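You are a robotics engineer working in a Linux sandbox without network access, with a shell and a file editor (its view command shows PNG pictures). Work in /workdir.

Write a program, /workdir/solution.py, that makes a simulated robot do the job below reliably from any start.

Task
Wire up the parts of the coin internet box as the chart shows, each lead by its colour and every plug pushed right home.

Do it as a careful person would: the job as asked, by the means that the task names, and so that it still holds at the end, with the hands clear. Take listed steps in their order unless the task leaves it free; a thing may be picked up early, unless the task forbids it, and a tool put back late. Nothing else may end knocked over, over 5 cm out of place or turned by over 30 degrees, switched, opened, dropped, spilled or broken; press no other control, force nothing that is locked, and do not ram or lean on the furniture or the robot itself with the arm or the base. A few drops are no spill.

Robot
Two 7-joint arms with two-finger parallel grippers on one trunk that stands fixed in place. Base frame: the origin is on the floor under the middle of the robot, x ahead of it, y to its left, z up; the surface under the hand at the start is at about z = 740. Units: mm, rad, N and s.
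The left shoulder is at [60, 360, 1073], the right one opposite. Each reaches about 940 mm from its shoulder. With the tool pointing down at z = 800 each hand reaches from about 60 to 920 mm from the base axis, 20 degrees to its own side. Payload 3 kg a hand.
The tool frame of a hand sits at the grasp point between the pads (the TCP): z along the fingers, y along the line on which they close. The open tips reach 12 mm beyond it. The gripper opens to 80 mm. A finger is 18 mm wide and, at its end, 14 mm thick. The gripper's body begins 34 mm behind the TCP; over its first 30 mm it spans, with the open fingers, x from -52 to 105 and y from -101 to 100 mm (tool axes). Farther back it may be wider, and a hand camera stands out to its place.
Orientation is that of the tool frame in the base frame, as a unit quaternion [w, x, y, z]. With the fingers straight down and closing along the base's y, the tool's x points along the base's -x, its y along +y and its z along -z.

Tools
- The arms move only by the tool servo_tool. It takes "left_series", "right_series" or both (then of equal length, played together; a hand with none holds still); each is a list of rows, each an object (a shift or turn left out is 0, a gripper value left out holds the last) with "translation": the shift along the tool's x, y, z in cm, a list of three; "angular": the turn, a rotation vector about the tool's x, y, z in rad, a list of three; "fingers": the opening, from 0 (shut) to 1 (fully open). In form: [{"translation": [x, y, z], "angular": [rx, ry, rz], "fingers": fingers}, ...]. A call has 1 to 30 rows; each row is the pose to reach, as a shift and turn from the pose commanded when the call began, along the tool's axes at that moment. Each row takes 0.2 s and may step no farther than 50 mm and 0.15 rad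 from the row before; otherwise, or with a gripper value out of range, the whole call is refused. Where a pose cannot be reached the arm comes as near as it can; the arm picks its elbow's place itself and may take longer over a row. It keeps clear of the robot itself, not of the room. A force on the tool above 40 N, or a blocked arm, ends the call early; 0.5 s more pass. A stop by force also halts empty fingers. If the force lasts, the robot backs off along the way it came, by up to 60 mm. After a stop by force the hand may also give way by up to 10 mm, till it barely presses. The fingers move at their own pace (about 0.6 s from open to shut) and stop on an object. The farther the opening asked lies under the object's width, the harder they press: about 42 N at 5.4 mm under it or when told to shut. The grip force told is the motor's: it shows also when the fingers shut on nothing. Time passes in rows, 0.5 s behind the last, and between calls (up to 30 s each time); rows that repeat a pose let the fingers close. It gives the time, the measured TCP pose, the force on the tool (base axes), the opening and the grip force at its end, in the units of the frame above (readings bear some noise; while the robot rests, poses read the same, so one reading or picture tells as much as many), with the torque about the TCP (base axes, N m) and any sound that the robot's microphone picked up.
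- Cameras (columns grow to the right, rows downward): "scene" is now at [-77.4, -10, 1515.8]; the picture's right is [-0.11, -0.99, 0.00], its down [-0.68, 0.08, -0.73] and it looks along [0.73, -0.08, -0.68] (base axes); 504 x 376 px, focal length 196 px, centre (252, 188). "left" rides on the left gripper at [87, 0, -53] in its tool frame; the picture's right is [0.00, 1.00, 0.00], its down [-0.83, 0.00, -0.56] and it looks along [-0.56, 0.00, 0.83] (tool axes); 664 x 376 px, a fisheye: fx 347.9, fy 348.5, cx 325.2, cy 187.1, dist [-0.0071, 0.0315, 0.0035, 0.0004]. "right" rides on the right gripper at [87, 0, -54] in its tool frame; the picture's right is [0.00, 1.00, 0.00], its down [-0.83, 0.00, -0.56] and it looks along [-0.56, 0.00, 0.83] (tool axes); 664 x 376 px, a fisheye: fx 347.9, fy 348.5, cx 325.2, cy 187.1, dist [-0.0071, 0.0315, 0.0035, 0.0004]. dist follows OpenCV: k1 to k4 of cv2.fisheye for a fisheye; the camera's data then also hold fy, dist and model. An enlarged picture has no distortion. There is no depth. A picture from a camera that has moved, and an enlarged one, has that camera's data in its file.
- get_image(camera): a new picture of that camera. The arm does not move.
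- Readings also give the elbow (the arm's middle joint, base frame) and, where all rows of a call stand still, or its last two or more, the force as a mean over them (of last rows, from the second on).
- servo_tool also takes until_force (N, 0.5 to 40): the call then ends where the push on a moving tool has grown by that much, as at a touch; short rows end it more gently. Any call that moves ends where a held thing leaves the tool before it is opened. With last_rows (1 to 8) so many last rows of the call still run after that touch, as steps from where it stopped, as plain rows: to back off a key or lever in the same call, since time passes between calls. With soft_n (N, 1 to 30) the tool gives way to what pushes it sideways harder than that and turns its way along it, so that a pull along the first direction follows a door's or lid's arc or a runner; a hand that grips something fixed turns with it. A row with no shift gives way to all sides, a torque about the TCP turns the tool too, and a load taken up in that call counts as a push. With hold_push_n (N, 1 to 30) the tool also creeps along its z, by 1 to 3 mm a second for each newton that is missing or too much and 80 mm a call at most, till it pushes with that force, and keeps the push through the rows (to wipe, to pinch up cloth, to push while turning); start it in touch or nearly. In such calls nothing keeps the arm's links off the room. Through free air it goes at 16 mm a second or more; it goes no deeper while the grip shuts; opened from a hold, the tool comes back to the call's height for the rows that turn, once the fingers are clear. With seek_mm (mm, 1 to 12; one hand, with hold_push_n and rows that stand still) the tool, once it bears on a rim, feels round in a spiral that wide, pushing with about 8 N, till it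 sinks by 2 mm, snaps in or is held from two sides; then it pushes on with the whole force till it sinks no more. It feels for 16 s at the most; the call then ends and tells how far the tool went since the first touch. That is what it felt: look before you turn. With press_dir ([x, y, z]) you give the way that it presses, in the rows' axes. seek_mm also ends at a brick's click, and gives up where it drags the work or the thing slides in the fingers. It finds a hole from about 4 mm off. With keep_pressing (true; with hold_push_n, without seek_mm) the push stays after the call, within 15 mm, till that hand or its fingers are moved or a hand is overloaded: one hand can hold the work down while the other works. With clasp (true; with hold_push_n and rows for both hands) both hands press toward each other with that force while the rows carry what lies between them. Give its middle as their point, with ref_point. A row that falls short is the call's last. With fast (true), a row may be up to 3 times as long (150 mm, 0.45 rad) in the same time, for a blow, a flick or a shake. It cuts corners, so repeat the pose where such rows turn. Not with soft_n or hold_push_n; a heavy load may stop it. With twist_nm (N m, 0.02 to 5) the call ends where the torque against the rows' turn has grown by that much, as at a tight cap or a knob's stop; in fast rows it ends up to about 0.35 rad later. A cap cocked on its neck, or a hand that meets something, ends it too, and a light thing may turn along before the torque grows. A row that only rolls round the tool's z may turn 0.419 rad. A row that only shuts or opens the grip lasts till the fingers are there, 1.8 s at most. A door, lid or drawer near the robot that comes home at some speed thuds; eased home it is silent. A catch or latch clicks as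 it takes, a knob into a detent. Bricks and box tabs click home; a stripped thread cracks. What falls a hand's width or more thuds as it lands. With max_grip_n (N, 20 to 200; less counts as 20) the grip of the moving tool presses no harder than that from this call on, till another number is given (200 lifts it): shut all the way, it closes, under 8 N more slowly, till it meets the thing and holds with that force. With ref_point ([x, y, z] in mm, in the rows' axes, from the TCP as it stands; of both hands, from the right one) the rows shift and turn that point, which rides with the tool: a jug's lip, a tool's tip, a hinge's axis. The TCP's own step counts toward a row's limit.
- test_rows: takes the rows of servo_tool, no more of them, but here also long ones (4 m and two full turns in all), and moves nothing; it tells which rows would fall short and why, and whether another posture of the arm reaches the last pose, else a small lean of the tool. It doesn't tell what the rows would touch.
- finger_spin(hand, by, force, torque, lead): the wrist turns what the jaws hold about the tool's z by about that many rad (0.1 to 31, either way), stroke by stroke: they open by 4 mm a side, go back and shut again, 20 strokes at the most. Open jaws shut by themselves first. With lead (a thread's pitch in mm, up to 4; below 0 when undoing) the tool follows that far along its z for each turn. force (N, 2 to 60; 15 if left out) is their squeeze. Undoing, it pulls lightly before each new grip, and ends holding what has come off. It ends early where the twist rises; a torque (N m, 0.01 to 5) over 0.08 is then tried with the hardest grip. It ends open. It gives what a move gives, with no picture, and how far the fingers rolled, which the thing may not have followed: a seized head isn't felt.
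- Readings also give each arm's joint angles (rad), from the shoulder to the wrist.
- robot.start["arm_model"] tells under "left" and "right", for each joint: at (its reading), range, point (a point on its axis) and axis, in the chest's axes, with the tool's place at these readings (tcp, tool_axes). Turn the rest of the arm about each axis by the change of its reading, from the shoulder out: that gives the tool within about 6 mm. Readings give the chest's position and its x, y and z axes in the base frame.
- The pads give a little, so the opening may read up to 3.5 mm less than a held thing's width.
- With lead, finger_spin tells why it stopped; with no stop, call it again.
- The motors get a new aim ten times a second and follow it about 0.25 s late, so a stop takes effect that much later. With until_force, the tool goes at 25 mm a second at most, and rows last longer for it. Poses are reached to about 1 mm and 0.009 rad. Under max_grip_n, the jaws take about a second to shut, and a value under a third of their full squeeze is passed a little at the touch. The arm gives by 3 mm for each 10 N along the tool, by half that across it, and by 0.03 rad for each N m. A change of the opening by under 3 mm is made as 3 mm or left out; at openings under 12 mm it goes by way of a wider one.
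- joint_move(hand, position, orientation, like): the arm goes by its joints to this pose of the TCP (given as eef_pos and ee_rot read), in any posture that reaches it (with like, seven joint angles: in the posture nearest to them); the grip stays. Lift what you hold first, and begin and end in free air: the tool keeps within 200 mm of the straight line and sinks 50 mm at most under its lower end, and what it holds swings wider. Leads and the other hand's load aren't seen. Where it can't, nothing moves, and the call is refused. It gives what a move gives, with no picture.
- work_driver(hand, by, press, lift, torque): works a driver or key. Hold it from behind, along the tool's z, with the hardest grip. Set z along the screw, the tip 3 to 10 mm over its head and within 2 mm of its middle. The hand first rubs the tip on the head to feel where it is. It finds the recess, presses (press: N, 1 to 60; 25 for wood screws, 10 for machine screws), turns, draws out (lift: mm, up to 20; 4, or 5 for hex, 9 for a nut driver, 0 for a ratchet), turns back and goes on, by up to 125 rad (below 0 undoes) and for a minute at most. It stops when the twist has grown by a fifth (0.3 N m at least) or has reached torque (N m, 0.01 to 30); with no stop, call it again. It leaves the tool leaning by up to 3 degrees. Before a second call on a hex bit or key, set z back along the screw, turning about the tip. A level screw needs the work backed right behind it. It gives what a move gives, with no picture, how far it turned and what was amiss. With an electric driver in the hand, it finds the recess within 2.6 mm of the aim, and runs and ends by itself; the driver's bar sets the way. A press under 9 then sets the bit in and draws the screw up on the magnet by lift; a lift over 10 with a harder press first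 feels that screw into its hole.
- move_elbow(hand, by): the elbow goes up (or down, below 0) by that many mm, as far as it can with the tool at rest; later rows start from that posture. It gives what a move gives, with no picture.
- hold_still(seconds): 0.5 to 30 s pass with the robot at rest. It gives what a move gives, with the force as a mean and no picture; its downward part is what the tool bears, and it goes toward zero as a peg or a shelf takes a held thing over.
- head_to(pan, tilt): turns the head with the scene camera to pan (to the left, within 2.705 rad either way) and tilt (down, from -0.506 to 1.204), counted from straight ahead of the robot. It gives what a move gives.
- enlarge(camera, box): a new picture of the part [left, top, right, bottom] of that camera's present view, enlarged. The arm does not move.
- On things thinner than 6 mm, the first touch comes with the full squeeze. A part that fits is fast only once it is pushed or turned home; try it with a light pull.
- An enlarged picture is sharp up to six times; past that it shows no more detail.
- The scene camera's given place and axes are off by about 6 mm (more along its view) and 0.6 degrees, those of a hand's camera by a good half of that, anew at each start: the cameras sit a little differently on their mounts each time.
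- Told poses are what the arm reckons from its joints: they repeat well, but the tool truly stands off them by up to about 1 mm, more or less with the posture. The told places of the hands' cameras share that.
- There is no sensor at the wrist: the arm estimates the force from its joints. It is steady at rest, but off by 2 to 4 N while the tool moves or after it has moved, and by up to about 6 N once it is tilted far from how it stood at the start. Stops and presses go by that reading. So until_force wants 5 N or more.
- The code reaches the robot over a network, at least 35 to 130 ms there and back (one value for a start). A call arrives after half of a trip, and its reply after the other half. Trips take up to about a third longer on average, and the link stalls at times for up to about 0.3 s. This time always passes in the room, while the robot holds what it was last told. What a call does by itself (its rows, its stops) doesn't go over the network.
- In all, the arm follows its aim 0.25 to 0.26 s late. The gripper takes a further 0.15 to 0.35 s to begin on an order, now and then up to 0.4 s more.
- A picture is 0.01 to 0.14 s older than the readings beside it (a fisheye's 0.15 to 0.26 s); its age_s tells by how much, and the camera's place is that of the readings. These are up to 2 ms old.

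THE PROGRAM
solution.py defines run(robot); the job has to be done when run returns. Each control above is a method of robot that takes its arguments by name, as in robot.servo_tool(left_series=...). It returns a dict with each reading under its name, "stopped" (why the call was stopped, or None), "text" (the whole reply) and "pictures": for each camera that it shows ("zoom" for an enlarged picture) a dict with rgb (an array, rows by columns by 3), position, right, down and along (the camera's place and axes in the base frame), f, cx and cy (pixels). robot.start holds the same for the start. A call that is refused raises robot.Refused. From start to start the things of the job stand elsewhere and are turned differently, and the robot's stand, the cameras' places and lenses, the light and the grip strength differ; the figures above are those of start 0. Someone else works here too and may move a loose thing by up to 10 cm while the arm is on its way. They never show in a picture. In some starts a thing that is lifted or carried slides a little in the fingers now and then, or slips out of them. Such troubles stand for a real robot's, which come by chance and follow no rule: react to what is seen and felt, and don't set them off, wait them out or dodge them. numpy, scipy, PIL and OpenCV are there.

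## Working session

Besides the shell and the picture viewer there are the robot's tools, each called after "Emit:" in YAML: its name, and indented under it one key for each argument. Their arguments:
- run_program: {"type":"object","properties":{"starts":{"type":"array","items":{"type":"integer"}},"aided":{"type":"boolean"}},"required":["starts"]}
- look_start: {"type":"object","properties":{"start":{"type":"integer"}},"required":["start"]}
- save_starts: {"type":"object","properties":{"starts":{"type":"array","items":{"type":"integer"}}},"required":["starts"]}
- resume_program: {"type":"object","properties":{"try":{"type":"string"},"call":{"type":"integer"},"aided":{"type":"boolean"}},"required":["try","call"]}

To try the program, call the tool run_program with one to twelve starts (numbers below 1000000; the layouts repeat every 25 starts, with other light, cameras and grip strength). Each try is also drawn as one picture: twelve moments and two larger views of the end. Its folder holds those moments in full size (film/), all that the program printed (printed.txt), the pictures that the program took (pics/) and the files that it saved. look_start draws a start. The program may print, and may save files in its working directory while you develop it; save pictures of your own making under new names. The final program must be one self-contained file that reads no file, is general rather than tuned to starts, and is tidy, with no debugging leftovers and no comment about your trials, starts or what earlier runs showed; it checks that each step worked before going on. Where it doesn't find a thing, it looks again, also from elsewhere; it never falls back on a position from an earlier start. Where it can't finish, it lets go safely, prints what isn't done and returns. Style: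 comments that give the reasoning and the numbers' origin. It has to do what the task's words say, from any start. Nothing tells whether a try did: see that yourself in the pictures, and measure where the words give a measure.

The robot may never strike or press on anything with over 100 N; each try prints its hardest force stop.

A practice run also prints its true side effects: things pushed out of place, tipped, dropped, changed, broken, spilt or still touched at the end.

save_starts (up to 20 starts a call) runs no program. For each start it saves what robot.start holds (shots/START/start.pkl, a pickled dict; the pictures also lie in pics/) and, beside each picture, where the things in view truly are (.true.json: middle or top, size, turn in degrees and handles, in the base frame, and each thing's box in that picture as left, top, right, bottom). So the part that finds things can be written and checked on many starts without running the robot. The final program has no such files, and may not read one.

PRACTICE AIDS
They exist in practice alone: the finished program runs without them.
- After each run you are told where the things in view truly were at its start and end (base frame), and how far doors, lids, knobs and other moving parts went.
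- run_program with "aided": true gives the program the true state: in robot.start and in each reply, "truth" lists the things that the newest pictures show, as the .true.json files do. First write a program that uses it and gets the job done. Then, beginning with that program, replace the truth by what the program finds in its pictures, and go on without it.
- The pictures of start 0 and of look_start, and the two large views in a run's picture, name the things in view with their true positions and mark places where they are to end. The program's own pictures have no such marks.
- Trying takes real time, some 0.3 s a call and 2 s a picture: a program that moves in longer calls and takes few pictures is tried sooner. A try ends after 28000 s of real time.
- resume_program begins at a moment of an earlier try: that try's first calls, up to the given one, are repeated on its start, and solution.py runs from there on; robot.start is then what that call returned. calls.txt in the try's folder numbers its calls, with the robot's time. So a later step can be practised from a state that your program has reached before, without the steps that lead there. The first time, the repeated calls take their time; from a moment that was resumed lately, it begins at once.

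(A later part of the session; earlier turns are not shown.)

Emit:
run_program:
  starts: [200,201,202,203,204,205,206,207,208,209,210,211]

```text
start 200: the program ran to its end; ended at 753 s after 342 calls; force stops 0; side effects: none; picture: runs/021_start200/film.png
truly, at the start (base frame, mm): blue lead middle [683.0, 119.0, 743.0]; blue plug middle [681.0, 287.0, 746.0], turned 1.0 degrees; blue plug middle [685.0, -48.0, 746.0], turned -179.0 degrees; yellow lead middle [625.0, -140.0, 742.0]; yellow plug middle [634.0, 157.0, 746.0], turned -2.0 degrees; yellow plug middle [615.0, -438.0, 746.0], turned 178.0 degrees; white lead middle [761.0, -274.0, 743.0]; white plug middle [749.0, -120.0, 746.0], turned 9.0 degrees; white plug middle [766.0, -429.0, 746.0], turned -177.0 degrees; red lead middle [734.0, -385.0, 743.0]; red plug middle [752.0, -230.0, 746.0], turned -6.0 degrees; red plug middle [713.0, -539.0, 746.0], turned 172.0 degrees; grey lead middle [738.0, 184.0, 746.0]; grey plug middle [748.0, 28.0, 746.0], turned 180.0 degrees
truly, at the end (base frame, mm): blue lead middle [693.0, 83.0, 770.0]; blue plug middle [777.0, 165.0, 783.0], turned -90.0 degrees; blue plug middle [777.0, 11.0, 783.0], turned -90.0 degrees; yellow lead middle [657.0, -238.0, 756.0]; yellow plug middle [777.0, -41.0, 783.0], turned -90.0 degrees; yellow plug middle [777.0, -430.0, 783.0], turned -90.0 degrees; white lead middle [693.0, -150.0, 772.0]; white plug middle [776.0, -93.0, 783.0], turned -90.0 degrees; white plug middle [775.0, -197.0, 783.0], turned -90.0 degrees; red lead middle [694.0, -318.0, 771.0]; red plug middle [776.0, -253.0, 783.0], turned -90.0 degrees; red plug middle [776.0, -370.0, 783.0], turned -90.0 degrees; grey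 lead middle [733.0, 177.0, 757.0]; grey plug middle [778.0, 63.0, 783.0], turned -90.0 degrees
All nine plugs are home.

start 201: the program ran to its end; ended at 643 s after 296 calls; force stops 0; side effects: none; picture: runs/021_start201/film.png
truly, at the start (base frame, mm): blue lead middle [628.0, 33.0, 743.0]; blue plug middle [658.0, 198.0, 746.0], turned -9.0 degrees; blue plug middle [602.0, -132.0, 746.0], turned 173.0 degrees; yellow lead middle [622.0, -298.0, 742.0]; yellow plug middle [634.0, -1.0, 746.0], turned -7.0 degrees; yellow plug middle [618.0, -596.0, 746.0], turned 179.0 degrees; white lead middle [711.0, -209.0, 743.0]; white plug middle [687.0, -55.0, 746.0], turned 8.0 degrees; white plug middle [735.0, -363.0, 746.0], turned -172.0 degrees; red lead middle [745.0, -445.0, 743.0]; red plug middle [772.0, -292.0, 746.0], turned -10.0 degrees; red plug middle [718.0, -599.0, 746.0], turned 170.0 degrees; grey lead middle [743.0, 136.0, 746.0]; grey plug middle [755.0, -19.0, 746.0], turned 175.0 degrees
truly, at the end (base frame, mm): blue lead middle [693.0, 33.0, 768.0]; blue plug middle [777.0, 115.0, 783.0], turned -90.0 degrees; blue plug middle [777.0, -39.0, 783.0], turned -90.0 degrees; yellow lead middle [657.0, -290.0, 756.0]; yellow plug middle [777.0, -91.0, 783.0], turned -90.0 degrees; yellow plug middle [777.0, -480.0, 783.0], turned -91.0 degrees; white lead middle [693.0, -200.0, 770.0]; white plug middle [776.0, -143.0, 783.0], turned -90.0 degrees; white plug middle [775.0, -247.0, 783.0], turned -89.0 degrees; red lead middle [694.0, -368.0, 770.0]; red plug middle [776.0, -303.0, 783.0], turned -90.0 degrees; red plug middle [776.0, -420.0, 783.0], turned -90.0 degrees; grey lead middle [733.0, 127.0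, 756.0]; grey plug middle [778.0, 13.0, 783.0], turned -90.0 degrees
All nine plugs are home.

start 202: the program ran to its end; ended at 749 s after 338 calls; force stops 0; side effects: none; picture: runs/021_start202/film.png
truly, at the start (base frame, mm): blue lead middle [685.0, 176.0, 743.0]; blue plug middle [706.0, 342.0, 746.0], turned -7.0 degrees; blue plug middle [665.0, 10.0, 746.0], turned 173.0 degrees; yellow lead middle [636.0, -111.0, 742.0]; yellow plug middle [634.0, 187.0, 746.0], turned 0.0 degrees; yellow plug middle [638.0, -408.0, 746.0], turned -180.0 degrees; white lead middle [718.0, -240.0, 743.0]; white plug middle [666.0, -93.0, 746.0], turned 18.0 degrees; white plug middle [772.0, -386.0, 747.0], turned -160.0 degrees; red lead middle [761.0, -358.0, 743.0]; red plug middle [778.0, -204.0, 746.0], turned -5.0 degrees; red plug middle [747.0, -513.0, 746.0], turned 176.0 degrees; grey lead middle [723.0, 208.0, 746.0]; grey plug middle [708.0, 55.0, 746.0], turned 175.0 degrees
truly, at the end (base frame, mm): blue lead middle [693.0, 84.0, 768.0]; blue plug middle [777.0, 165.0, 783.0], turned -90.0 degrees; blue plug middle [777.0, 11.0, 783.0], turned -90.0 degrees; yellow lead middle [657.0, -238.0, 755.0]; yellow plug middle [777.0, -41.0, 783.0], turned -89.0 degrees; yellow plug middle [777.0, -430.0, 783.0], turned -90.0 degrees; white lead middle [693.0, -152.0, 773.0]; white plug middle [776.0, -93.0, 783.0], turned -90.0 degrees; white plug middle [775.0, -197.0, 784.0], turned -90.0 degrees; red lead middle [695.0, -318.0, 770.0]; red plug middle [776.0, -253.0, 783.0], turned -90.0 degrees; red plug middle [776.0, -370.0, 783.0], turned -90.0 degrees; grey lead middle [734.0, 179.0, 758.0]; grey plug middle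 [778.0, 63.0, 783.0], turned -90.0 degrees
All nine plugs are home.

start 203: the program ran to its end; ended at 704 s after 323 calls; force stops 0; side effects: none; picture: runs/021_start203/film.png
truly, at the start (base frame, mm): blue lead middle [657.0, 154.0, 743.0]; blue plug middle [637.0, 321.0, 746.0], turned 7.0 degrees; blue plug middle [676.0, -12.0, 746.0], turned -173.0 degrees; yellow lead middle [628.0, -108.0, 742.0]; yellow plug middle [648.0, 188.0, 746.0], turned -4.0 degrees; yellow plug middle [608.0, -405.0, 746.0], turned 176.0 degrees; white lead middle [719.0, -158.0, 743.0]; white plug middle [724.0, -3.0, 746.0], turned -3.0 degrees; white plug middle [713.0, -313.0, 746.0], turned 176.0 degrees; red lead middle [691.0, -276.0, 743.0]; red plug middle [647.0, -127.0, 746.0], turned 17.0 degrees; red plug middle [742.0, -423.0, 746.0], turned -160.0 degrees; grey lead middle [727.0, 256.0, 746.0]; grey plug middle [743.0, 111.0, 746.0], turned -178.0 degrees
truly, at the end (base frame, mm): blue lead middle [693.0, 134.0, 769.0]; blue plug middle [777.0, 215.0, 783.0], turned -90.0 degrees; blue plug middle [777.0, 61.0, 783.0], turned -90.0 degrees; yellow lead middle [657.0, -191.0, 756.0]; yellow plug middle [777.0, 9.0, 783.0], turned -90.0 degrees; yellow plug middle [777.0, -380.0, 783.0], turned -90.0 degrees; white lead middle [693.0, -100.0, 771.0]; white plug middle [776.0, -43.0, 783.0], turned -90.0 degrees; white plug middle [775.0, -147.0, 783.0], turned -89.0 degrees; red lead middle [694.0, -268.0, 771.0]; red plug middle [776.0, -203.0, 783.0], turned -90.0 degrees; red plug middle [776.0, -320.0, 783.0], turned -90.0 degrees; grey lead middle [732.0, 227.0, 758.0]; grey plug middle [778.0, 113.0, 783.0], turned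 -90.0 degrees
All nine plugs are home.

start 204: the program ran to its end; ended at 843 s after 393 calls; force stops 0; side effects: none; picture: runs/021_start204/film.png
truly, at the start (base frame, mm): blue lead middle [769.0, 56.0, 743.0]; blue plug middle [766.0, 224.0, 746.0], turned 1.0 degrees; blue plug middle [771.0, -111.0, 746.0], turned -179.0 degrees; yellow lead middle [601.0, -225.0, 742.0]; yellow plug middle [600.0, 72.0, 746.0], turned 0.0 degrees; yellow plug middle [602.0, -523.0, 746.0], turned -180.0 degrees; white lead middle [722.0, -354.0, 743.0]; white plug middle [682.0, -203.0, 746.0], turned 14.0 degrees; white plug middle [762.0, -504.0, 746.0], turned -166.0 degrees; red lead middle [644.0, -446.0, 743.0]; red plug middle [651.0, -290.0, 746.0], turned -3.0 degrees; red plug middle [637.0, -601.0, 746.0], turned 177.0 degrees; grey lead middle [737.0, 53.0, 746.0]; grey plug middle [712.0, -109.0, 746.0], turned -178.0 degrees
truly, at the end (base frame, mm): blue lead middle [697.0, -18.0, 765.0]; blue plug middle [777.0, 65.0, 783.0], turned -89.0 degrees; blue plug middle [777.0, -89.0, 783.0], turned -90.0 degrees; yellow lead middle [656.0, -340.0, 756.0]; yellow plug middle [777.0, -141.0, 783.0], turned -90.0 degrees; yellow plug middle [776.0, -530.0, 783.0], turned -91.0 degrees; white lead middle [699.0, -263.0, 766.0]; white plug middle [775.0, -193.0, 782.0], turned 152.0 degrees; white plug middle [775.0, -297.0, 783.0], turned -89.0 degrees; red lead middle [694.0, -418.0, 771.0]; red plug middle [776.0, -353.0, 783.0], turned -90.0 degrees; red plug middle [776.0, -470.0, 783.0], turned -90.0 degrees; grey lead middle [729.0, 68.0, 756.0]; grey plug middle [778.0, -37.0, 783.0], turned -90.0 degrees
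All nine plugs are home.

start 205: the program ran to its end; ended at 1761 s after 772 calls; force stops 0; side effects: none; picture: runs/021_start205/film.png
truly, at the start (base frame, mm): blue lead middle [727.0, 55.0, 744.0]; blue plug middle [767.0, 206.0, 746.0], turned 6.0 degrees; blue plug middle [619.0, -68.0, 746.0], turned 132.0 degrees; yellow lead middle [748.0, -134.0, 743.0]; yellow plug middle [735.0, 162.0, 746.0], turned 8.0 degrees; yellow plug middle [750.0, -431.0, 746.0], turned -180.0 degrees; white lead middle [733.0, -150.0, 744.0]; white plug middle [772.0, 0.0, 747.0], turned -18.0 degrees; white plug middle [693.0, -300.0, 746.0], turned 164.0 degrees; red lead middle [645.0, -216.0, 743.0]; red plug middle [656.0, -61.0, 746.0], turned -5.0 degrees; red plug middle [633.0, -372.0, 746.0], turned 175.0 degrees; grey lead middle [725.0, 214.0, 746.0]; grey plug middle [690.0, 54.0, 746.0], turned 180.0 degrees
truly, at the end (base frame, mm): blue lead middle [693.0, 133.0, 769.0]; blue plug middle [777.0, 215.0, 783.0], turned -90.0 degrees; blue plug middle [777.0, 61.0, 783.0], turned -90.0 degrees; yellow lead middle [703.0, -151.0, 774.0]; yellow plug middle [777.0, 9.0, 783.0], turned -91.0 degrees; yellow plug middle [777.0, -380.0, 783.0], turned -91.0 degrees; white lead middle [728.0, -112.0, 774.0]; white plug middle [776.0, -43.0, 783.0], turned 91.0 degrees; white plug middle [774.0, -146.0, 783.0], turned -93.0 degrees; red lead middle [732.0, -218.0, 784.0]; red plug middle [775.0, -202.0, 783.0], turned -93.0 degrees; red plug middle [775.0, -319.0, 783.0], turned 90.0 degrees; grey lead middle [730.0, 221.0, 757.0]; grey plug middle [778.0, 113.0, 783.0], turned -90.0 degrees
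Setback: the grip on the blue lead reads 0.3 mm
Setback: an arm fell short
Setback: an arm fell short
Setback: the grip on the yellow lead reads 0.0 mm
All nine plugs are home.

start 206: the program ran to its end; ended at 873 s after 401 calls; force stops 0; side effects: none; picture: runs/021_start206/film.png
truly, at the start (base frame, mm): blue lead middle [643.0, 119.0, 743.0]; blue plug middle [641.0, 286.0, 746.0], turned 1.0 degrees; blue plug middle [645.0, -48.0, 746.0], turned -179.0 degrees; yellow lead middle [735.0, -191.0, 742.0]; yellow plug middle [744.0, 107.0, 746.0], turned -2.0 degrees; yellow plug middle [725.0, -488.0, 746.0], turned 178.0 degrees; white lead middle [762.0, -184.0, 743.0]; white plug middle [760.0, -28.0, 746.0], turned 1.0 degrees; white plug middle [765.0, -339.0, 746.0], turned -179.0 degrees; red lead middle [653.0, -288.0, 743.0]; red plug middle [663.0, -133.0, 746.0], turned -4.0 degrees; red plug middle [643.0, -443.0, 746.0], turned 176.0 degrees; grey lead middle [729.0, 180.0, 746.0]; grey plug middle [720.0, 21.0, 746.0], turned -180.0 degrees
truly, at the end (base frame, mm): blue lead middle [693.0, 83.0, 769.0]; blue plug middle [777.0, 165.0, 783.0], turned -90.0 degrees; blue plug middle [777.0, 11.0, 783.0], turned -90.0 degrees; yellow lead middle [657.0, -240.0, 756.0]; yellow plug middle [777.0, -41.0, 783.0], turned -90.0 degrees; yellow plug middle [777.0, -430.0, 783.0], turned -91.0 degrees; white lead middle [694.0, -152.0, 770.0]; white plug middle [776.0, -93.0, 783.0], turned -90.0 degrees; white plug middle [775.0, -197.0, 783.0], turned -90.0 degrees; red lead middle [694.0, -316.0, 771.0]; red plug middle [776.0, -253.0, 783.0], turned -90.0 degrees; red plug middle [776.0, -370.0, 783.0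], turned -90.0 degrees; grey lead middle [733.0, 176.0, 757.0]; grey plug middle [778.0, 63.0, 783.0], turned -90.0 degrees
All nine plugs are home.

start 207: the program ran to its end; ended at 855 s after 421 calls; force stops 0; side effects: none; picture: runs/021_start207/film.png
truly, at the start (base frame, mm): blue lead middle [665.0, 175.0, 743.0]; blue plug middle [678.0, 341.0, 746.0], turned -4.0 degrees; blue plug middle [652.0, 8.0, 746.0], turned 176.0 degrees; yellow lead middle [628.0, -161.0, 742.0]; yellow plug middle [627.0, 136.0, 746.0], turned 0.0 degrees; yellow plug middle [630.0, -459.0, 746.0], turned -180.0 degrees; white lead middle [684.0, -219.0, 743.0]; white plug middle [656.0, -73.0, 746.0], turned 26.0 degrees; white plug middle [646.0, -366.0, 746.0], turned 152.0 degrees; red lead middle [713.0, -326.0, 744.0]; red plug middle [652.0, -185.0, 747.0], turned 30.0 degrees; red plug middle [756.0, -475.0, 746.0], turned -165.0 degrees; grey lead middle [714.0, 194.0, 746.0]; grey plug middle [687.0, 39.0, 746.0], turned 178.0 degrees
truly, at the end (base frame, mm): blue lead middle [712.0, 62.0, 761.0]; blue plug middle [777.0, 165.0, 783.0], turned -89.0 degrees; blue plug middle [777.0, 11.0, 783.0], turned -89.0 degrees; yellow lead middle [718.0, -188.0, 768.0]; yellow plug middle [777.0, -41.0, 783.0], turned -90.0 degrees; yellow plug middle [777.0, -430.0, 783.0], turned -90.0 degrees; white lead middle [693.0, -149.0, 770.0]; white plug middle [776.0, -93.0, 783.0], turned -90.0 degrees; white plug middle [775.0, -197.0, 783.0], turned -90.0 degrees; red lead middle [697.0, -317.0, 762.0]; red plug middle [776.0, -253.0, 783.0], turned -90.0 degrees; red plug middle [776.0, -370.0, 783.0], turned -89.0 degrees; grey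 lead middle [732.0, 177.0, 759.0]; grey plug middle [778.0, 63.0, 783.0], turned -90.0 degrees
Setback: from near by, the yellow lead can't be gripped as planned
All nine plugs are home.

start 208: the program ran to its end; ended at 679 s after 322 calls; force stops 0; side effects: none; picture: runs/021_start208/film.png
truly, at the start (base frame, mm): blue lead middle [656.0, 199.0, 743.0]; blue plug middle [666.0, 366.0, 746.0], turned -3.0 degrees; blue plug middle [645.0, 31.0, 746.0], turned 177.0 degrees; yellow lead middle [599.0, -88.0, 742.0]; yellow plug middle [601.0, 209.0, 746.0], turned 0.0 degrees; yellow plug middle [597.0, -386.0, 746.0], turned 180.0 degrees; white lead middle [713.0, -203.0, 743.0]; white plug middle [707.0, -47.0, 746.0], turned 2.0 degrees; white plug middle [719.0, -358.0, 746.0], turned -178.0 degrees; red lead middle [758.0, -246.0, 743.0]; red plug middle [749.0, -90.0, 746.0], turned 3.0 degrees; red plug middle [766.0, -401.0, 746.0], turned -177.0 degrees; grey lead middle [744.0, 213.0, 745.0]; grey plug middle [740.0, 50.0, 746.0], turned -178.0 degrees
truly, at the end (base frame, mm): blue lead middle [693.0, 133.0, 769.0]; blue plug middle [777.0, 215.0, 783.0], turned -90.0 degrees; blue plug middle [777.0, 61.0, 783.0], turned -90.0 degrees; yellow lead middle [657.0, -190.0, 756.0]; yellow plug middle [777.0, 9.0, 783.0], turned -90.0 degrees; yellow plug middle [777.0, -380.0, 783.0], turned -90.0 degrees; white lead middle [693.0, -100.0, 771.0]; white plug middle [776.0, -43.0, 783.0], turned -90.0 degrees; white plug middle [775.0, -147.0, 783.0], turned -90.0 degrees; red lead middle [694.0, -267.0, 769.0]; red plug middle [776.0, -203.0, 783.0], turned -90.0 degrees; red plug middle [776.0, -320.0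, 783.0], turned -90.0 degrees; grey lead middle [731.0, 223.0, 756.0]; grey plug middle [778.0, 113.0, 783.0], turned -90.0 degrees
All nine plugs are home.

start 209: the program ran to its end; ended at 879 s after 399 calls; force stops 0; side effects: none; picture: runs/021_start209/film.png
truly, at the start (base frame, mm): blue lead middle [692.0, 79.0, 743.0]; blue plug middle [726.0, 243.0, 746.0], turned -11.0 degrees; blue plug middle [658.0, -85.0, 746.0], turned 169.0 degrees; yellow lead middle [636.0, -360.0, 742.0]; yellow plug middle [617.0, -63.0, 746.0], turned 4.0 degrees; yellow plug middle [655.0, -657.0, 746.0], turned -176.0 degrees; white lead middle [702.0, -305.0, 743.0]; white plug middle [685.0, -151.0, 746.0], turned 6.0 degrees; white plug middle [719.0, -460.0, 746.0], turned -174.0 degrees; red lead middle [754.0, -328.0, 743.0]; red plug middle [755.0, -173.0, 746.0], turned -1.0 degrees; red plug middle [752.0, -484.0, 746.0], turned 179.0 degrees; grey lead middle [732.0, 98.0, 747.0]; grey plug middle [748.0, -52.0, 746.0], turned -177.0 degrees
truly, at the end (base frame, mm): blue lead middle [693.0, -16.0, 770.0]; blue plug middle [777.0, 65.0, 783.0], turned -90.0 degrees; blue plug middle [777.0, -89.0, 783.0], turned -91.0 degrees; yellow lead middle [671.0, -341.0, 755.0]; yellow plug middle [777.0, -141.0, 783.0], turned -90.0 degrees; yellow plug middle [777.0, -530.0, 783.0], turned -90.0 degrees; white lead middle [695.0, -250.0, 766.0]; white plug middle [776.0, -193.0, 783.0], turned -90.0 degrees; white plug middle [775.0, -297.0, 783.0], turned -90.0 degrees; red lead middle [695.0, -414.0, 763.0]; red plug middle [775.0, -353.0, 782.0], turned -90.0 degrees; red plug middle [776.0, -470.0, 783.0], turned -91.0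 degrees; grey lead middle [732.0, 78.0, 757.0]; grey plug middle [778.0, -37.0, 783.0], turned -91.0 degrees
All nine plugs are home.

start 210: the program ran to its end; ended at 708 s after 323 calls; force stops 0; side effects: none; picture: runs/021_start210/film.png
truly, at the start (base frame, mm): blue lead middle [764.0, -56.0, 743.0]; blue plug middle [745.0, 109.0, 746.0], turned 13.0 degrees; blue plug middle [769.0, -223.0, 746.0], turned -177.0 degrees; yellow lead middle [602.0, -234.0, 742.0]; yellow plug middle [609.0, 64.0, 746.0], turned -1.0 degrees; yellow plug middle [595.0, -531.0, 746.0], turned 179.0 degrees; white lead middle [737.0, -189.0, 743.0]; white plug middle [719.0, -35.0, 746.0], turned 7.0 degrees; white plug middle [752.0, -344.0, 746.0], turned -174.0 degrees; red lead middle [673.0, -407.0, 743.0]; red plug middle [675.0, -252.0, 746.0], turned -1.0 degrees; red plug middle [669.0, -563.0, 746.0], turned 179.0 degrees; grey lead middle [719.0, 140.0, 746.0]; grey plug middle [695.0, -16.0, 746.0], turned 175.0 degrees
truly, at the end (base frame, mm): blue lead middle [693.0, 32.0, 769.0]; blue plug middle [777.0, 115.0, 783.0], turned -89.0 degrees; blue plug middle [777.0, -39.0, 783.0], turned -90.0 degrees; yellow lead middle [657.0, -290.0, 756.0]; yellow plug middle [777.0, -91.0, 783.0], turned -89.0 degrees; yellow plug middle [777.0, -480.0, 783.0], turned -91.0 degrees; white lead middle [693.0, -199.0, 770.0]; white plug middle [776.0, -143.0, 783.0], turned -90.0 degrees; white plug middle [775.0, -247.0, 783.0], turned -90.0 degrees; red lead middle [694.0, -368.0, 770.0]; red plug middle [776.0, -303.0, 783.0], turned -90.0 degrees; red plug middle [776.0, -420.0, 783.0], turned -90.0 degrees; grey lead middle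 [733.0, 127.0, 758.0]; grey plug middle [778.0, 13.0, 783.0], turned -90.0 degrees
All nine plugs are home.

start 211: the program ran to its end; ended at 1492 s after 711 calls; force stops 0; side effects: none; picture: runs/021_start211/film.png
truly, at the start (base frame, mm): blue lead middle [721.0, 216.0, 743.0]; blue plug middle [680.0, 378.0, 746.0], turned 15.0 degrees; blue plug middle [762.0, 54.0, 746.0], turned -168.0 degrees; yellow lead middle [718.0, -169.0, 744.0]; yellow plug middle [705.0, 125.0, 748.0], turned 17.0 degrees; yellow plug middle [704.0, -466.0, 746.0], turned 177.0 degrees; white lead middle [617.0, -178.0, 743.0]; white plug middle [599.0, -24.0, 746.0], turned 6.0 degrees; white plug middle [636.0, -333.0, 746.0], turned -174.0 degrees; red lead middle [732.0, -396.0, 743.0]; red plug middle [761.0, -243.0, 746.0], turned -11.0 degrees; red plug middle [703.0, -549.0, 746.0], turned 169.0 degrees; grey lead middle [726.0, 189.0, 747.0]; grey plug middle [715.0, 33.0, 746.0], turned 173.0 degrees
truly, at the end (base frame, mm): blue lead middle [693.0, 84.0, 768.0]; blue plug middle [777.0, 165.0, 783.0], turned -90.0 degrees; blue plug middle [777.0, 11.0, 783.0], turned -90.0 degrees; yellow lead middle [672.0, -245.0, 755.0]; yellow plug middle [777.0, -41.0, 783.0], turned -89.0 degrees; yellow plug middle [777.0, -430.0, 783.0], turned -90.0 degrees; white lead middle [710.0, -116.0, 765.0]; white plug middle [776.0, -93.0, 783.0], turned -91.0 degrees; white plug middle [775.0, -197.0, 783.0], turned -90.0 degrees; red lead middle [697.0, -318.0, 762.0]; red plug middle [775.0, -253.0, 783.0], turned -90.0 degrees; red plug middle [776.0, -370.0, 783.0], turned -90.0 degrees; grey lead middle [732.0, 177.0, 760.0]; grey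 plug middle [778.0, 63.0, 783.0], turned -90.0 degrees
Setback: the grip on the red plug reads 15.7 mm
Setback: the white lead is out of the right arm's reach
Setback: the white lead is out of the right arm's reach
All nine plugs are home.
```

```bash
cd /workdir && md5sum solution.py
```

```text
5b49ad30ff7556f4e25b444f232b8f42  solution.py
```

Emit:
run_program:
  starts: [213,214,215,216,217,218,219,220,221,222,223,224]

```text
start 213: the program ran to its end; ended at 758 s after 357 calls; force stops 0; side effects: none; picture: runs/022_start213/film.png
truly, at the start (base frame, mm): blue lead middle [677.0, 234.0, 743.0]; blue plug middle [670.0, 401.0, 746.0], turned 3.0 degrees; blue plug middle [683.0, 67.0, 746.0], turned -178.0 degrees; yellow lead middle [743.0, -119.0, 742.0]; yellow plug middle [744.0, 179.0, 746.0], turned -1.0 degrees; yellow plug middle [737.0, -415.0, 746.0], turned 169.0 degrees; white lead middle [716.0, -158.0, 743.0]; white plug middle [707.0, -3.0, 746.0], turned 3.0 degrees; white plug middle [722.0, -314.0, 746.0], turned -180.0 degrees; red lead middle [667.0, -237.0, 743.0]; red plug middle [675.0, -81.0, 746.0], turned -4.0 degrees; red plug middle [658.0, -392.0, 746.0], turned 176.0 degrees; grey lead middle [725.0, 252.0, 746.0]; grey plug middle [735.0, 103.0, 746.0], turned -176.0 degrees
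truly, at the end (base frame, mm): blue lead middle [693.0, 133.0, 769.0]; blue plug middle [777.0, 215.0, 783.0], turned -90.0 degrees; blue plug middle [777.0, 61.0, 783.0], turned -90.0 degrees; yellow lead middle [656.0, -189.0, 756.0]; yellow plug middle [777.0, 9.0, 783.0], turned -90.0 degrees; yellow plug middle [777.0, -380.0, 783.0], turned -91.0 degrees; white lead middle [693.0, -99.0, 770.0]; white plug middle [776.0, -43.0, 783.0], turned -90.0 degrees; white plug middle [775.0, -147.0, 783.0], turned -90.0 degrees; red lead middle [694.0, -268.0, 770.0]; red plug middle [775.0, -203.0, 782.0], turned -90.0 degrees; red plug middle [776.0, -320.0, 783.0], turned -90.0 degrees; grey lead middle [732.0, 227.0, 759.0]; grey plug middle [778.0, 113.0, 783.0], turned -90.0 degrees
Setback: stopped in row 2 (left hand): the held thing left the tool; the commanded pose is now the measured one
All nine plugs are home.

start 214: the program ran to its end; ended at 716 s after 329 calls; force stops 0; side effects: none; picture: runs/022_start214/film.png
truly, at the start (base frame, mm): blue lead middle [650.0, 65.0, 743.0]; blue plug middle [642.0, 232.0, 746.0], turned 3.0 degrees; blue plug middle [658.0, -102.0, 746.0], turned -177.0 degrees; yellow lead middle [599.0, -207.0, 742.0]; yellow plug middle [600.0, 91.0, 746.0], turned 0.0 degrees; yellow plug middle [597.0, -504.0, 746.0], turned 180.0 degrees; white lead middle [756.0, -212.0, 743.0]; white plug middle [759.0, -56.0, 746.0], turned -7.0 degrees; white plug middle [760.0, -368.0, 746.0], turned 179.0 degrees; red lead middle [720.0, -315.0, 743.0]; red plug middle [773.0, -168.0, 747.0], turned -23.0 degrees; red plug middle [670.0, -462.0, 746.0], turned 160.0 degrees; grey lead middle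 [724.0, 154.0, 746.0]; grey plug middle [724.0, 4.0, 746.0], turned 174.0 degrees
truly, at the end (base frame, mm): blue lead middle [693.0, 33.0, 768.0]; blue plug middle [777.0, 115.0, 783.0], turned -90.0 degrees; blue plug middle [777.0, -39.0, 782.0], turned -90.0 degrees; yellow lead middle [657.0, -290.0, 756.0]; yellow plug middle [777.0, -91.0, 783.0], turned -90.0 degrees; yellow plug middle [777.0, -480.0, 783.0], turned -91.0 degrees; white lead middle [693.0, -199.0, 770.0]; white plug middle [776.0, -143.0, 783.0], turned -90.0 degrees; white plug middle [775.0, -247.0, 783.0], turned -90.0 degrees; red lead middle [694.0, -363.0, 766.0]; red plug middle [776.0, -303.0, 783.0], turned -90.0 degrees; red plug middle [776.0, -420.0, 783.0], turned -90.0 degrees; grey lead middle [732.0, 127.0, 757.0]; grey plug middle [778.0, 13.0, 783.0], turned -90.0 degrees
Setback: from near by, the red lead can't be gripped as planned
All nine plugs are home.

start 215: the program ran to its end; ended at 922 s after 415 calls; force stops 0; side effects: none; picture: runs/022_start215/film.png
truly, at the start (base frame, mm): blue lead middle [693.0, 165.0, 743.0]; blue plug middle [717.0, 331.0, 746.0], turned -8.0 degrees; blue plug middle [669.0, -1.0, 746.0], turned 172.0 degrees; yellow lead middle [701.0, -173.0, 742.0]; yellow plug middle [694.0, 124.0, 746.0], turned 1.0 degrees; yellow plug middle [710.0, -471.0, 746.0], turned -179.0 degrees; white lead middle [760.0, -307.0, 744.0]; white plug middle [753.0, -152.0, 746.0], turned 1.0 degrees; white plug middle [770.0, -462.0, 746.0], turned -177.0 degrees; red lead middle [756.0, -391.0, 743.0]; red plug middle [778.0, -239.0, 746.0], turned -2.0 degrees; red plug middle [741.0, -543.0, 746.0],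 turned -177.0 degrees; grey lead middle [732.0, 163.0, 745.0]; grey plug middle [711.0, 1.0, 746.0], turned -177.0 degrees
truly, at the end (base frame, mm): blue lead middle [693.0, 83.0, 770.0]; blue plug middle [777.0, 165.0, 783.0], turned -89.0 degrees; blue plug middle [777.0, 11.0, 783.0], turned -90.0 degrees; yellow lead middle [658.0, -244.0, 756.0]; yellow plug middle [777.0, -41.0, 783.0], turned -90.0 degrees; yellow plug middle [777.0, -430.0, 783.0], turned -90.0 degrees; white lead middle [693.0, -150.0, 771.0]; white plug middle [776.0, -93.0, 783.0], turned -90.0 degrees; white plug middle [775.0, -197.0, 783.0], turned -89.0 degrees; red lead middle [699.0, -323.0, 781.0]; red plug middle [776.0, -253.0, 783.0], turned 43.0 degrees; red plug middle [776.0, -370.0, 783.0], turned -90.0 degrees; grey lead middle [730.0, 172.0, 756.0]; grey plug middle [778.0, 63.0, 783.0], turned -90.0 degrees
Setback: the grip on the red plug reads 15.6 mm
All nine plugs are home.

start 216: the program ran to its end; ended at 858 s after 380 calls; force stops 0; side effects: none; picture: runs/022_start216/film.png
truly, at the start (base frame, mm): blue lead middle [659.0, 97.0, 743.0]; blue plug middle [662.0, 265.0, 746.0], turned -2.0 degrees; blue plug middle [666.0, -70.0, 746.0], turned -175.0 degrees; yellow lead middle [634.0, -185.0, 742.0]; yellow plug middle [641.0, 113.0, 746.0], turned -3.0 degrees; yellow plug middle [630.0, -482.0, 746.0], turned 179.0 degrees; white lead middle [737.0, -224.0, 743.0]; white plug middle [708.0, -71.0, 746.0], turned 11.0 degrees; white plug middle [749.0, -379.0, 749.0], turned 179.0 degrees; red lead middle [761.0, -368.0, 743.0]; red plug middle [765.0, -212.0, 746.0], turned -2.0 degrees; red plug middle [761.0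, -523.0, 746.0], turned 179.0 degrees; grey lead middle [735.0, 184.0, 746.0]; grey plug middle [747.0, 28.0, 746.0], turned -175.0 degrees
truly, at the end (base frame, mm): blue lead middle [693.0, 84.0, 769.0]; blue plug middle [777.0, 165.0, 783.0], turned -90.0 degrees; blue plug middle [777.0, 11.0, 783.0], turned -90.0 degrees; yellow lead middle [657.0, -240.0, 756.0]; yellow plug middle [777.0, -41.0, 783.0], turned -89.0 degrees; yellow plug middle [777.0, -430.0, 783.0], turned -90.0 degrees; white lead middle [693.0, -149.0, 771.0]; white plug middle [776.0, -93.0, 783.0], turned -90.0 degrees; white plug middle [775.0, -197.0, 783.0], turned -90.0 degrees; red lead middle [695.0, -322.0, 772.0]; red plug middle [775.0, -253.0, 784.0], turned -90.0 degrees; red plug middle [776.0, -370.0, 783.0], turned -90.0 degrees; grey lead middle [733.0, 177.0, 758.0]; grey plug middle [778.0, 63.0, 783.0], turned -90.0 degrees
All nine plugs are home.

start 217: the program ran to its end; ended at 819 s after 377 calls; force stops 0; side effects: none; picture: runs/022_start217/film.png
truly, at the start (base frame, mm): blue lead middle [610.0, 93.0, 743.0]; blue plug middle [618.0, 260.0, 746.0], turned -2.0 degrees; blue plug middle [603.0, -75.0, 746.0], turned 178.0 degrees; yellow lead middle [730.0, -228.0, 742.0]; yellow plug middle [684.0, 66.0, 746.0], turned 9.0 degrees; yellow plug middle [777.0, -522.0, 746.0], turned -171.0 degrees; white lead middle [740.0, -262.0, 743.0]; white plug middle [730.0, -106.0, 746.0], turned 4.0 degrees; white plug middle [736.0, -417.0, 747.0], turned 170.0 degrees; red lead middle [700.0, -377.0, 743.0]; red plug middle [665.0, -225.0, 746.0], turned 13.0 degrees; red plug middle [736.0, -528.0, 746.0], turned -167.0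 degrees; grey lead middle [722.0, 206.0, 746.0]; grey plug middle [723.0, 58.0, 746.0], turned 176.0 degrees
truly, at the end (base frame, mm): blue lead middle [693.0, 83.0, 769.0]; blue plug middle [777.0, 165.0, 783.0], turned -90.0 degrees; blue plug middle [777.0, 11.0, 783.0], turned -90.0 degrees; yellow lead middle [663.0, -253.0, 755.0]; yellow plug middle [777.0, -41.0, 783.0], turned -89.0 degrees; yellow plug middle [777.0, -430.0, 783.0], turned -90.0 degrees; white lead middle [697.0, -159.0, 765.0]; white plug middle [776.0, -93.0, 783.0], turned -172.0 degrees; white plug middle [775.0, -197.0, 783.0], turned -90.0 degrees; red lead middle [695.0, -318.0, 768.0]; red plug middle [776.0, -253.0, 783.0], turned -90.0 degrees; red plug middle [776.0, -370.0, 782.0], turned -90.0 degrees; grey lead middle [732.0, 177.0, 758.0]; grey plug middle [778.0, 63.0, 783.0], turned -90.0 degrees
Setback: the red plug did not latch in MODEM 12V
All nine plugs are home.

start 218: the program ran to its end; ended at 939 s after 418 calls; force stops 0; side effects: none; picture: runs/022_start218/film.png
truly, at the start (base frame, mm): blue lead middle [734.0, -24.0, 743.0]; blue plug middle [689.0, 138.0, 746.0], turned 16.0 degrees; blue plug middle [767.0, -189.0, 746.0], turned -173.0 degrees; yellow lead middle [637.0, -195.0, 742.0]; yellow plug middle [643.0, 103.0, 746.0], turned -1.0 degrees; yellow plug middle [632.0, -492.0, 746.0], turned 179.0 degrees; white lead middle [731.0, -354.0, 744.0]; white plug middle [695.0, -202.0, 746.0], turned 12.0 degrees; white plug middle [766.0, -506.0, 746.0], turned -169.0 degrees; red lead middle [761.0, -409.0, 743.0]; red plug middle [777.0, -254.0, 746.0], turned -6.0 degrees; red plug middle [745.0, -564.0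, 746.0], turned 176.0 degrees; grey lead middle [719.0, 107.0, 751.0]; grey plug middle [711.0, -40.0, 746.0], turned 171.0 degrees
truly, at the end (base frame, mm): blue lead middle [701.0, -31.0, 768.0]; blue plug middle [777.0, 65.0, 783.0], turned -90.0 degrees; blue plug middle [777.0, -89.0, 783.0], turned -90.0 degrees; yellow lead middle [695.0, -291.0, 768.0]; yellow plug middle [777.0, -141.0, 783.0], turned -90.0 degrees; yellow plug middle [777.0, -530.0, 783.0], turned -90.0 degrees; white lead middle [738.0, -207.0, 812.0]; white plug middle [775.0, -192.0, 783.0], turned 87.0 degrees; white plug middle [775.0, -296.0, 784.0], turned -94.0 degrees; red lead middle [696.0, -419.0, 765.0]; red plug middle [776.0, -353.0, 783.0], turned -90.0 degrees; red plug middle [776.0, -470.0, 783.0], turned -90.0 degrees; grey lead middle [731.0, 77.0, 761.0]; grey plug middle [778.0, -37.0, 783.0], turned -90.0 degrees
Setback: the grip on the blue lead reads 0.0 mm
Setback: the grip on the white plug reads 15.8 mm
Setback: stopped in row 2 (right hand): the force on the tool changed by as much as was asked; the commanded pose now lies on the row's line, as far along as the tool got
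All nine plugs are home.

start 219: the program ran to its end; ended at 772 s after 354 calls; force stops 0; side effects: none; picture: runs/022_start219/film.png
truly, at the start (base frame, mm): blue lead middle [705.0, 166.0, 743.0]; blue plug middle [739.0, 330.0, 746.0], turned -11.0 degrees; blue plug middle [670.0, 2.0, 746.0], turned 169.0 degrees; yellow lead middle [689.0, -184.0, 742.0]; yellow plug middle [745.0, 108.0, 746.0], turned -11.0 degrees; yellow plug middle [634.0, -476.0, 746.0], turned 169.0 degrees; white lead middle [743.0, -207.0, 743.0]; white plug middle [760.0, -53.0, 746.0], turned -8.0 degrees; white plug middle [737.0, -362.0, 746.0], turned -179.0 degrees; red lead middle [708.0, -309.0, 743.0]; red plug middle [679.0, -157.0, 747.0], turned 11.0 degrees; red plug middle [735.0, -462.0, 746.0], turned -170.0 degrees; grey lead middle [732.0, 172.0, 747.0]; grey plug middle [718.0, 12.0, 746.0], turned 179.0 degrees
truly, at the end (base frame, mm): blue lead middle [693.0, 83.0, 769.0]; blue plug middle [777.0, 165.0, 783.0], turned -89.0 degrees; blue plug middle [777.0, 11.0, 783.0], turned -90.0 degrees; yellow lead middle [657.0, -239.0, 756.0]; yellow plug middle [777.0, -41.0, 783.0], turned -90.0 degrees; yellow plug middle [777.0, -430.0, 783.0], turned -90.0 degrees; white lead middle [693.0, -149.0, 771.0]; white plug middle [776.0, -93.0, 783.0], turned -90.0 degrees; white plug middle [775.0, -197.0, 783.0], turned -90.0 degrees; red lead middle [694.0, -318.0, 771.0]; red plug middle [776.0, -253.0, 783.0], turned -90.0 degrees; red plug middle [776.0, -370.0, 783.0], turned -90.0 degrees; grey lead middle [732.0, 175.0, 758.0]; grey plug middle [778.0, 63.0, 783.0], turned -90.0 degrees
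All nine plugs are home.

start 220: the program ran to its end; ended at 644 s after 285 calls; force stops 0; side effects: none; picture: runs/022_start220/film.png
truly, at the start (base frame, mm): blue lead middle [625.0, 119.0, 744.0]; blue plug middle [641.0, 285.0, 746.0], turned 1.0 degrees; blue plug middle [598.0, -45.0, 746.0], turned 172.0 degrees; yellow lead middle [617.0, -91.0, 742.0]; yellow plug middle [602.0, 204.0, 746.0], turned 8.0 degrees; yellow plug middle [610.0, -389.0, 746.0], turned 178.0 degrees; white lead middle [722.0, -266.0, 743.0]; white plug middle [731.0, -111.0, 746.0], turned -4.0 degrees; white plug middle [713.0, -421.0, 746.0], turned 176.0 degrees; red lead middle [638.0, -334.0, 743.0]; red plug middle [655.0, -179.0, 746.0], turned -7.0 degrees; red plug middle [619.0, -489.0, 746.0], turned 173.0 degrees; grey lead middle [723.0, 169.0, 745.0]; grey plug middle [696.0, 9.0, 746.0], turned -176.0 degrees
truly, at the end (base frame, mm): blue lead middle [693.0, 83.0, 769.0]; blue plug middle [777.0, 165.0, 783.0], turned -90.0 degrees; blue plug middle [777.0, 11.0, 783.0], turned -90.0 degrees; yellow lead middle [657.0, -239.0, 756.0]; yellow plug middle [777.0, -41.0, 783.0], turned -90.0 degrees; yellow plug middle [777.0, -430.0, 783.0], turned -90.0 degrees; white lead middle [693.0, -149.0, 770.0]; white plug middle [776.0, -93.0, 783.0], turned -90.0 degrees; white plug middle [775.0, -197.0, 783.0], turned -90.0 degrees; red lead middle [694.0, -318.0, 771.0]; red plug middle [776.0, -253.0, 783.0], turned -90.0 degrees; red plug middle [776.0, -370.0, 783.0], turned -90.0 degrees; grey lead middle [730.0, 172.0, 757.0]; grey plug middle [778.0, 63.0, 783.0], turned -90.0 degrees
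All nine plugs are home.

start 221: the program ran to its end; ended at 1040 s after 473 calls; force stops 0; side effects: piso blue lead a on the floor; piso blue lead b on the floor; picture: runs/022_start221/film.png
truly, at the start (base frame, mm): blue lead middle [735.0, 161.0, 743.0]; blue plug middle [717.0, 327.0, 746.0], turned 7.0 degrees; blue plug middle [754.0, -5.0, 746.0], turned -173.0 degrees; yellow lead middle [613.0, -177.0, 742.0]; yellow plug middle [628.0, 120.0, 746.0], turned -3.0 degrees; yellow plug middle [597.0, -474.0, 746.0], turned 177.0 degrees; white lead middle [708.0, -297.0, 743.0]; white plug middle [691.0, -142.0, 746.0], turned 6.0 degrees; white plug middle [725.0, -452.0, 746.0], turned -174.0 degrees; red lead middle [748.0, -398.0, 743.0]; red plug middle [740.0, -243.0, 746.0], turned 2.0 degrees; red plug middle [755.0, -554.0, 746.0], turned -178.0 degrees; grey lead middle [732.0, 106.0, 747.0]; grey plug middle [695.0, -55.0, 746.0], turned 173.0 degrees
truly, at the end (base frame, mm): blue lead middle [464.0, 107.0, 8.0]; blue plug middle [588.0, -2.0, 7.0], turned 135.0 degrees; blue plug middle [316.0, 185.0, 7.0], turned 114.0 degrees; yellow lead middle [659.0, -300.0, 758.0]; yellow plug middle [777.0, -91.0, 782.0], turned -90.0 degrees; yellow plug middle [777.0, -480.0, 783.0], turned -90.0 degrees; white lead middle [692.0, -196.0, 771.0]; white plug middle [776.0, -143.0, 782.0], turned 173.0 degrees; white plug middle [775.0, -247.0, 783.0], turned -90.0 degrees; red lead middle [697.0, -374.0, 768.0]; red plug middle [776.0, -303.0, 783.0], turned -90.0 degrees; red plug middle [775.0, -420.0, 782.0], turned -90.0 degrees; grey lead middle [729.0, 119.0, 756.0]; grey plug middle [778.0, 13.0, 783.0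], turned -90.0 degrees
Setback: stopped in row 5 (right hand): the held thing left the tool; the commanded pose is now the measured one
Setback: the white plug did not latch in POWER UNIT 5V
Not plugged in: ANTENNA LAN, TIMER ANT

start 222: the program ran to its end; ended at 696 s after 323 calls; force stops 0; side effects: none; picture: runs/022_start222/film.png
truly, at the start (base frame, mm): blue lead middle [690.0, 258.0, 743.0]; blue plug middle [702.0, 425.0, 746.0], turned -4.0 degrees; blue plug middle [678.0, 91.0, 746.0], turned 176.0 degrees; yellow lead middle [621.0, -86.0, 742.0]; yellow plug middle [633.0, 211.0, 746.0], turned -2.0 degrees; yellow plug middle [610.0, -383.0, 746.0], turned 178.0 degrees; white lead middle [688.0, -176.0, 743.0]; white plug middle [675.0, -21.0, 746.0], turned 4.0 degrees; white plug middle [701.0, -331.0, 746.0], turned -176.0 degrees; red lead middle [750.0, -278.0, 743.0]; red plug middle [741.0, -122.0, 746.0], turned 3.0 degrees; red plug middle [759.0, -433.0, 746.0], turned -177.0 degrees; grey lead middle [754.0, 249.0, 746.0]; grey plug middle [745.0, 85.0, 746.0], turned -179.0 degrees
truly, at the end (base frame, mm): blue lead middle [693.0, 183.0, 770.0]; blue plug middle [777.0, 265.0, 783.0], turned -90.0 degrees; blue plug middle [777.0, 111.0, 783.0], turned -90.0 degrees; yellow lead middle [657.0, -139.0, 756.0]; yellow plug middle [777.0, 59.0, 783.0], turned -90.0 degrees; yellow plug middle [777.0, -330.0, 783.0], turned -91.0 degrees; white lead middle [693.0, -51.0, 773.0]; white plug middle [776.0, 7.0, 783.0], turned -180.0 degrees; white plug middle [775.0, -97.0, 783.0], turned -89.0 degrees; red lead middle [694.0, -216.0, 768.0]; red plug middle [776.0, -153.0, 783.0], turned -90.0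 degrees; red plug middle [776.0, -270.0, 783.0], turned -90.0 degrees; grey lead middle [729.0, 267.0, 756.0]; grey plug middle [778.0, 163.0, 783.0], turned -90.0 degrees
All nine plugs are home.

start 223: the program ran to its end; ended at 866 s after 404 calls; force stops 0; side effects: piso yellow lead a on the floor; piso yellow lead b on the floor; picture: runs/022_start223/film.png
truly, at the start (base frame, mm): blue lead middle [684.0, 105.0, 743.0]; blue plug middle [679.0, 273.0, 746.0], turned 2.0 degrees; blue plug middle [688.0, -62.0, 746.0], turned -178.0 degrees; yellow lead middle [710.0, -294.0, 742.0]; yellow plug middle [751.0, 1.0, 746.0], turned -8.0 degrees; yellow plug middle [670.0, -589.0, 746.0], turned 172.0 degrees; white lead middle [768.0, -236.0, 743.0]; white plug middle [773.0, -80.0, 746.0], turned -2.0 degrees; white plug middle [764.0, -391.0, 746.0], turned 178.0 degrees; red lead middle [721.0, -325.0, 743.0]; red plug middle [749.0, -172.0, 746.0], turned -11.0 degrees; red plug middle [692.0, -478.0, 746.0], turned 169.0 degrees; grey lead middle [715.0, 197.0, 746.0]; grey plug middle [690.0, 43.0, 746.0], turned -178.0 degrees
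truly, at the end (base frame, mm): blue lead middle [693.0, 83.0, 769.0]; blue plug middle [777.0, 165.0, 783.0], turned -90.0 degrees; blue plug middle [777.0, 11.0, 783.0], turned -90.0 degrees; yellow lead middle [398.0, -151.0, 6.0]; yellow plug middle [297.0, -399.0, 9.0], turned 106.0 degrees; yellow plug middle [632.0, -6.0, 7.0], turned -99.0 degrees; white lead middle [693.0, -151.0, 772.0]; white plug middle [776.0, -93.0, 783.0], turned -159.0 degrees; white plug middle [775.0, -197.0, 783.0], turned -89.0 degrees; red lead middle [694.0, -312.0, 770.0]; red plug middle [776.0, -253.0, 783.0], turned -90.0 degrees; red plug middle [776.0, -370.0, 783.0], turned -90.0 degrees; grey lead middle [733.0, 178.0, 759.0]; grey plug middle [778.0, 63.0, 783.0], turned -90.0 degrees
Setback: the yellow plug did not latch in TIMER NET
Setback: the red plug is no longer where it was
Not plugged in: TIMER NET, MODEM LAN

start 224: the program ran to its end; ended at 731 s after 325 calls; force stops 0; side effects: none; picture: runs/022_start224/film.png
truly, at the start (base frame, mm): blue lead middle [623.0, 129.0, 746.0]; blue plug middle [658.0, 292.0, 746.0], turned -9.0 degrees; blue plug middle [551.0, -15.0, 727.0], turned 134.0 degrees; yellow lead middle [617.0, -210.0, 742.0]; yellow plug middle [596.0, 86.0, 746.0], turned 3.0 degrees; yellow plug middle [637.0, -507.0, 746.0], turned -176.0 degrees; white lead middle [720.0, -232.0, 743.0]; white plug middle [714.0, -76.0, 746.0], turned 2.0 degrees; white plug middle [726.0, -387.0, 746.0], turned -178.0 degrees; red lead middle [700.0, -346.0, 743.0]; red plug middle [669.0, -194.0, 746.0], turned 11.0 degrees; red plug middle [731.0, -499.0, 746.0], turned -169.0 degrees; grey lead middle [736.0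, 196.0, 746.0]; grey plug middle [749.0, 46.0, 746.0], turned 175.0 degrees
truly, at the end (base frame, mm): blue lead middle [692.0, 83.0, 774.0]; blue plug middle [777.0, 165.0, 783.0], turned -90.0 degrees; blue plug middle [777.0, 11.0, 783.0], turned -90.0 degrees; yellow lead middle [657.0, -240.0, 756.0]; yellow plug middle [777.0, -41.0, 783.0], turned -90.0 degrees; yellow plug middle [777.0, -430.0, 783.0], turned -91.0 degrees; white lead middle [693.0, -150.0, 771.0]; white plug middle [776.0, -93.0, 783.0], turned -90.0 degrees; white plug middle [775.0, -197.0, 783.0], turned -90.0 degrees; red lead middle [694.0, -318.0, 771.0]; red plug middle [776.0, -253.0, 783.0], turned -90.0 degrees; red plug middle [776.0, -370.0, 783.0], turned -90.0 degrees; grey lead middle [733.0, 178.0, 757.0]; grey plug middle [778.0, 63.0, 783.0], turned -90.0 degrees
All nine plugs are home.
```

```bash
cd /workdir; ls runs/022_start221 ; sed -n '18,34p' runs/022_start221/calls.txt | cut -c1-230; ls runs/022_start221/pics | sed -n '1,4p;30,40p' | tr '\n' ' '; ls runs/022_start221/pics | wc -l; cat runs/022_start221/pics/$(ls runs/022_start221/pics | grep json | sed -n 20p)
```

```text
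calls.txt
film
film.png
pics
printed.txt
solution.py
18 18.0 s enlarge
19 18.1 s enlarge
20 18.3 s enlarge
21 18.4 s enlarge
22 35.0 s servo_tool
23 37.0 s servo_tool
24 37.0 s enlarge
25 37.4 s test_rows
26 39.5 s servo_tool
27 41.3 s servo_tool
28 43.5 s servo_tool
29 46.3 s servo_tool
30 53.2 s servo_tool
31 54.8 s servo_tool
32 56.2 s servo_tool
33 59.1 s servo_tool
34 65.1 s servo_tool
000_left.json 000_left.png 000_right.json 000_right.png 021_zoom.png 022_zoom.json 022_zoom.png 023_zoom.json 023_zoom.png 024_zoom.json 024_zoom.png 028_zoom.json 028_zoom.png 044_zoom.json 044_zoom.png 274
{"position": [600.4, 109.5, 1218.2], "right": [-0.0003, 1.0, 0.0021], "down": [0.9696, -0.0002, 0.2449], "along": [0.2449, 0.0021, -0.9696], "f": 696.8, "cx": 72.4, "cy": 436.1, "age_s": 0.237}
```

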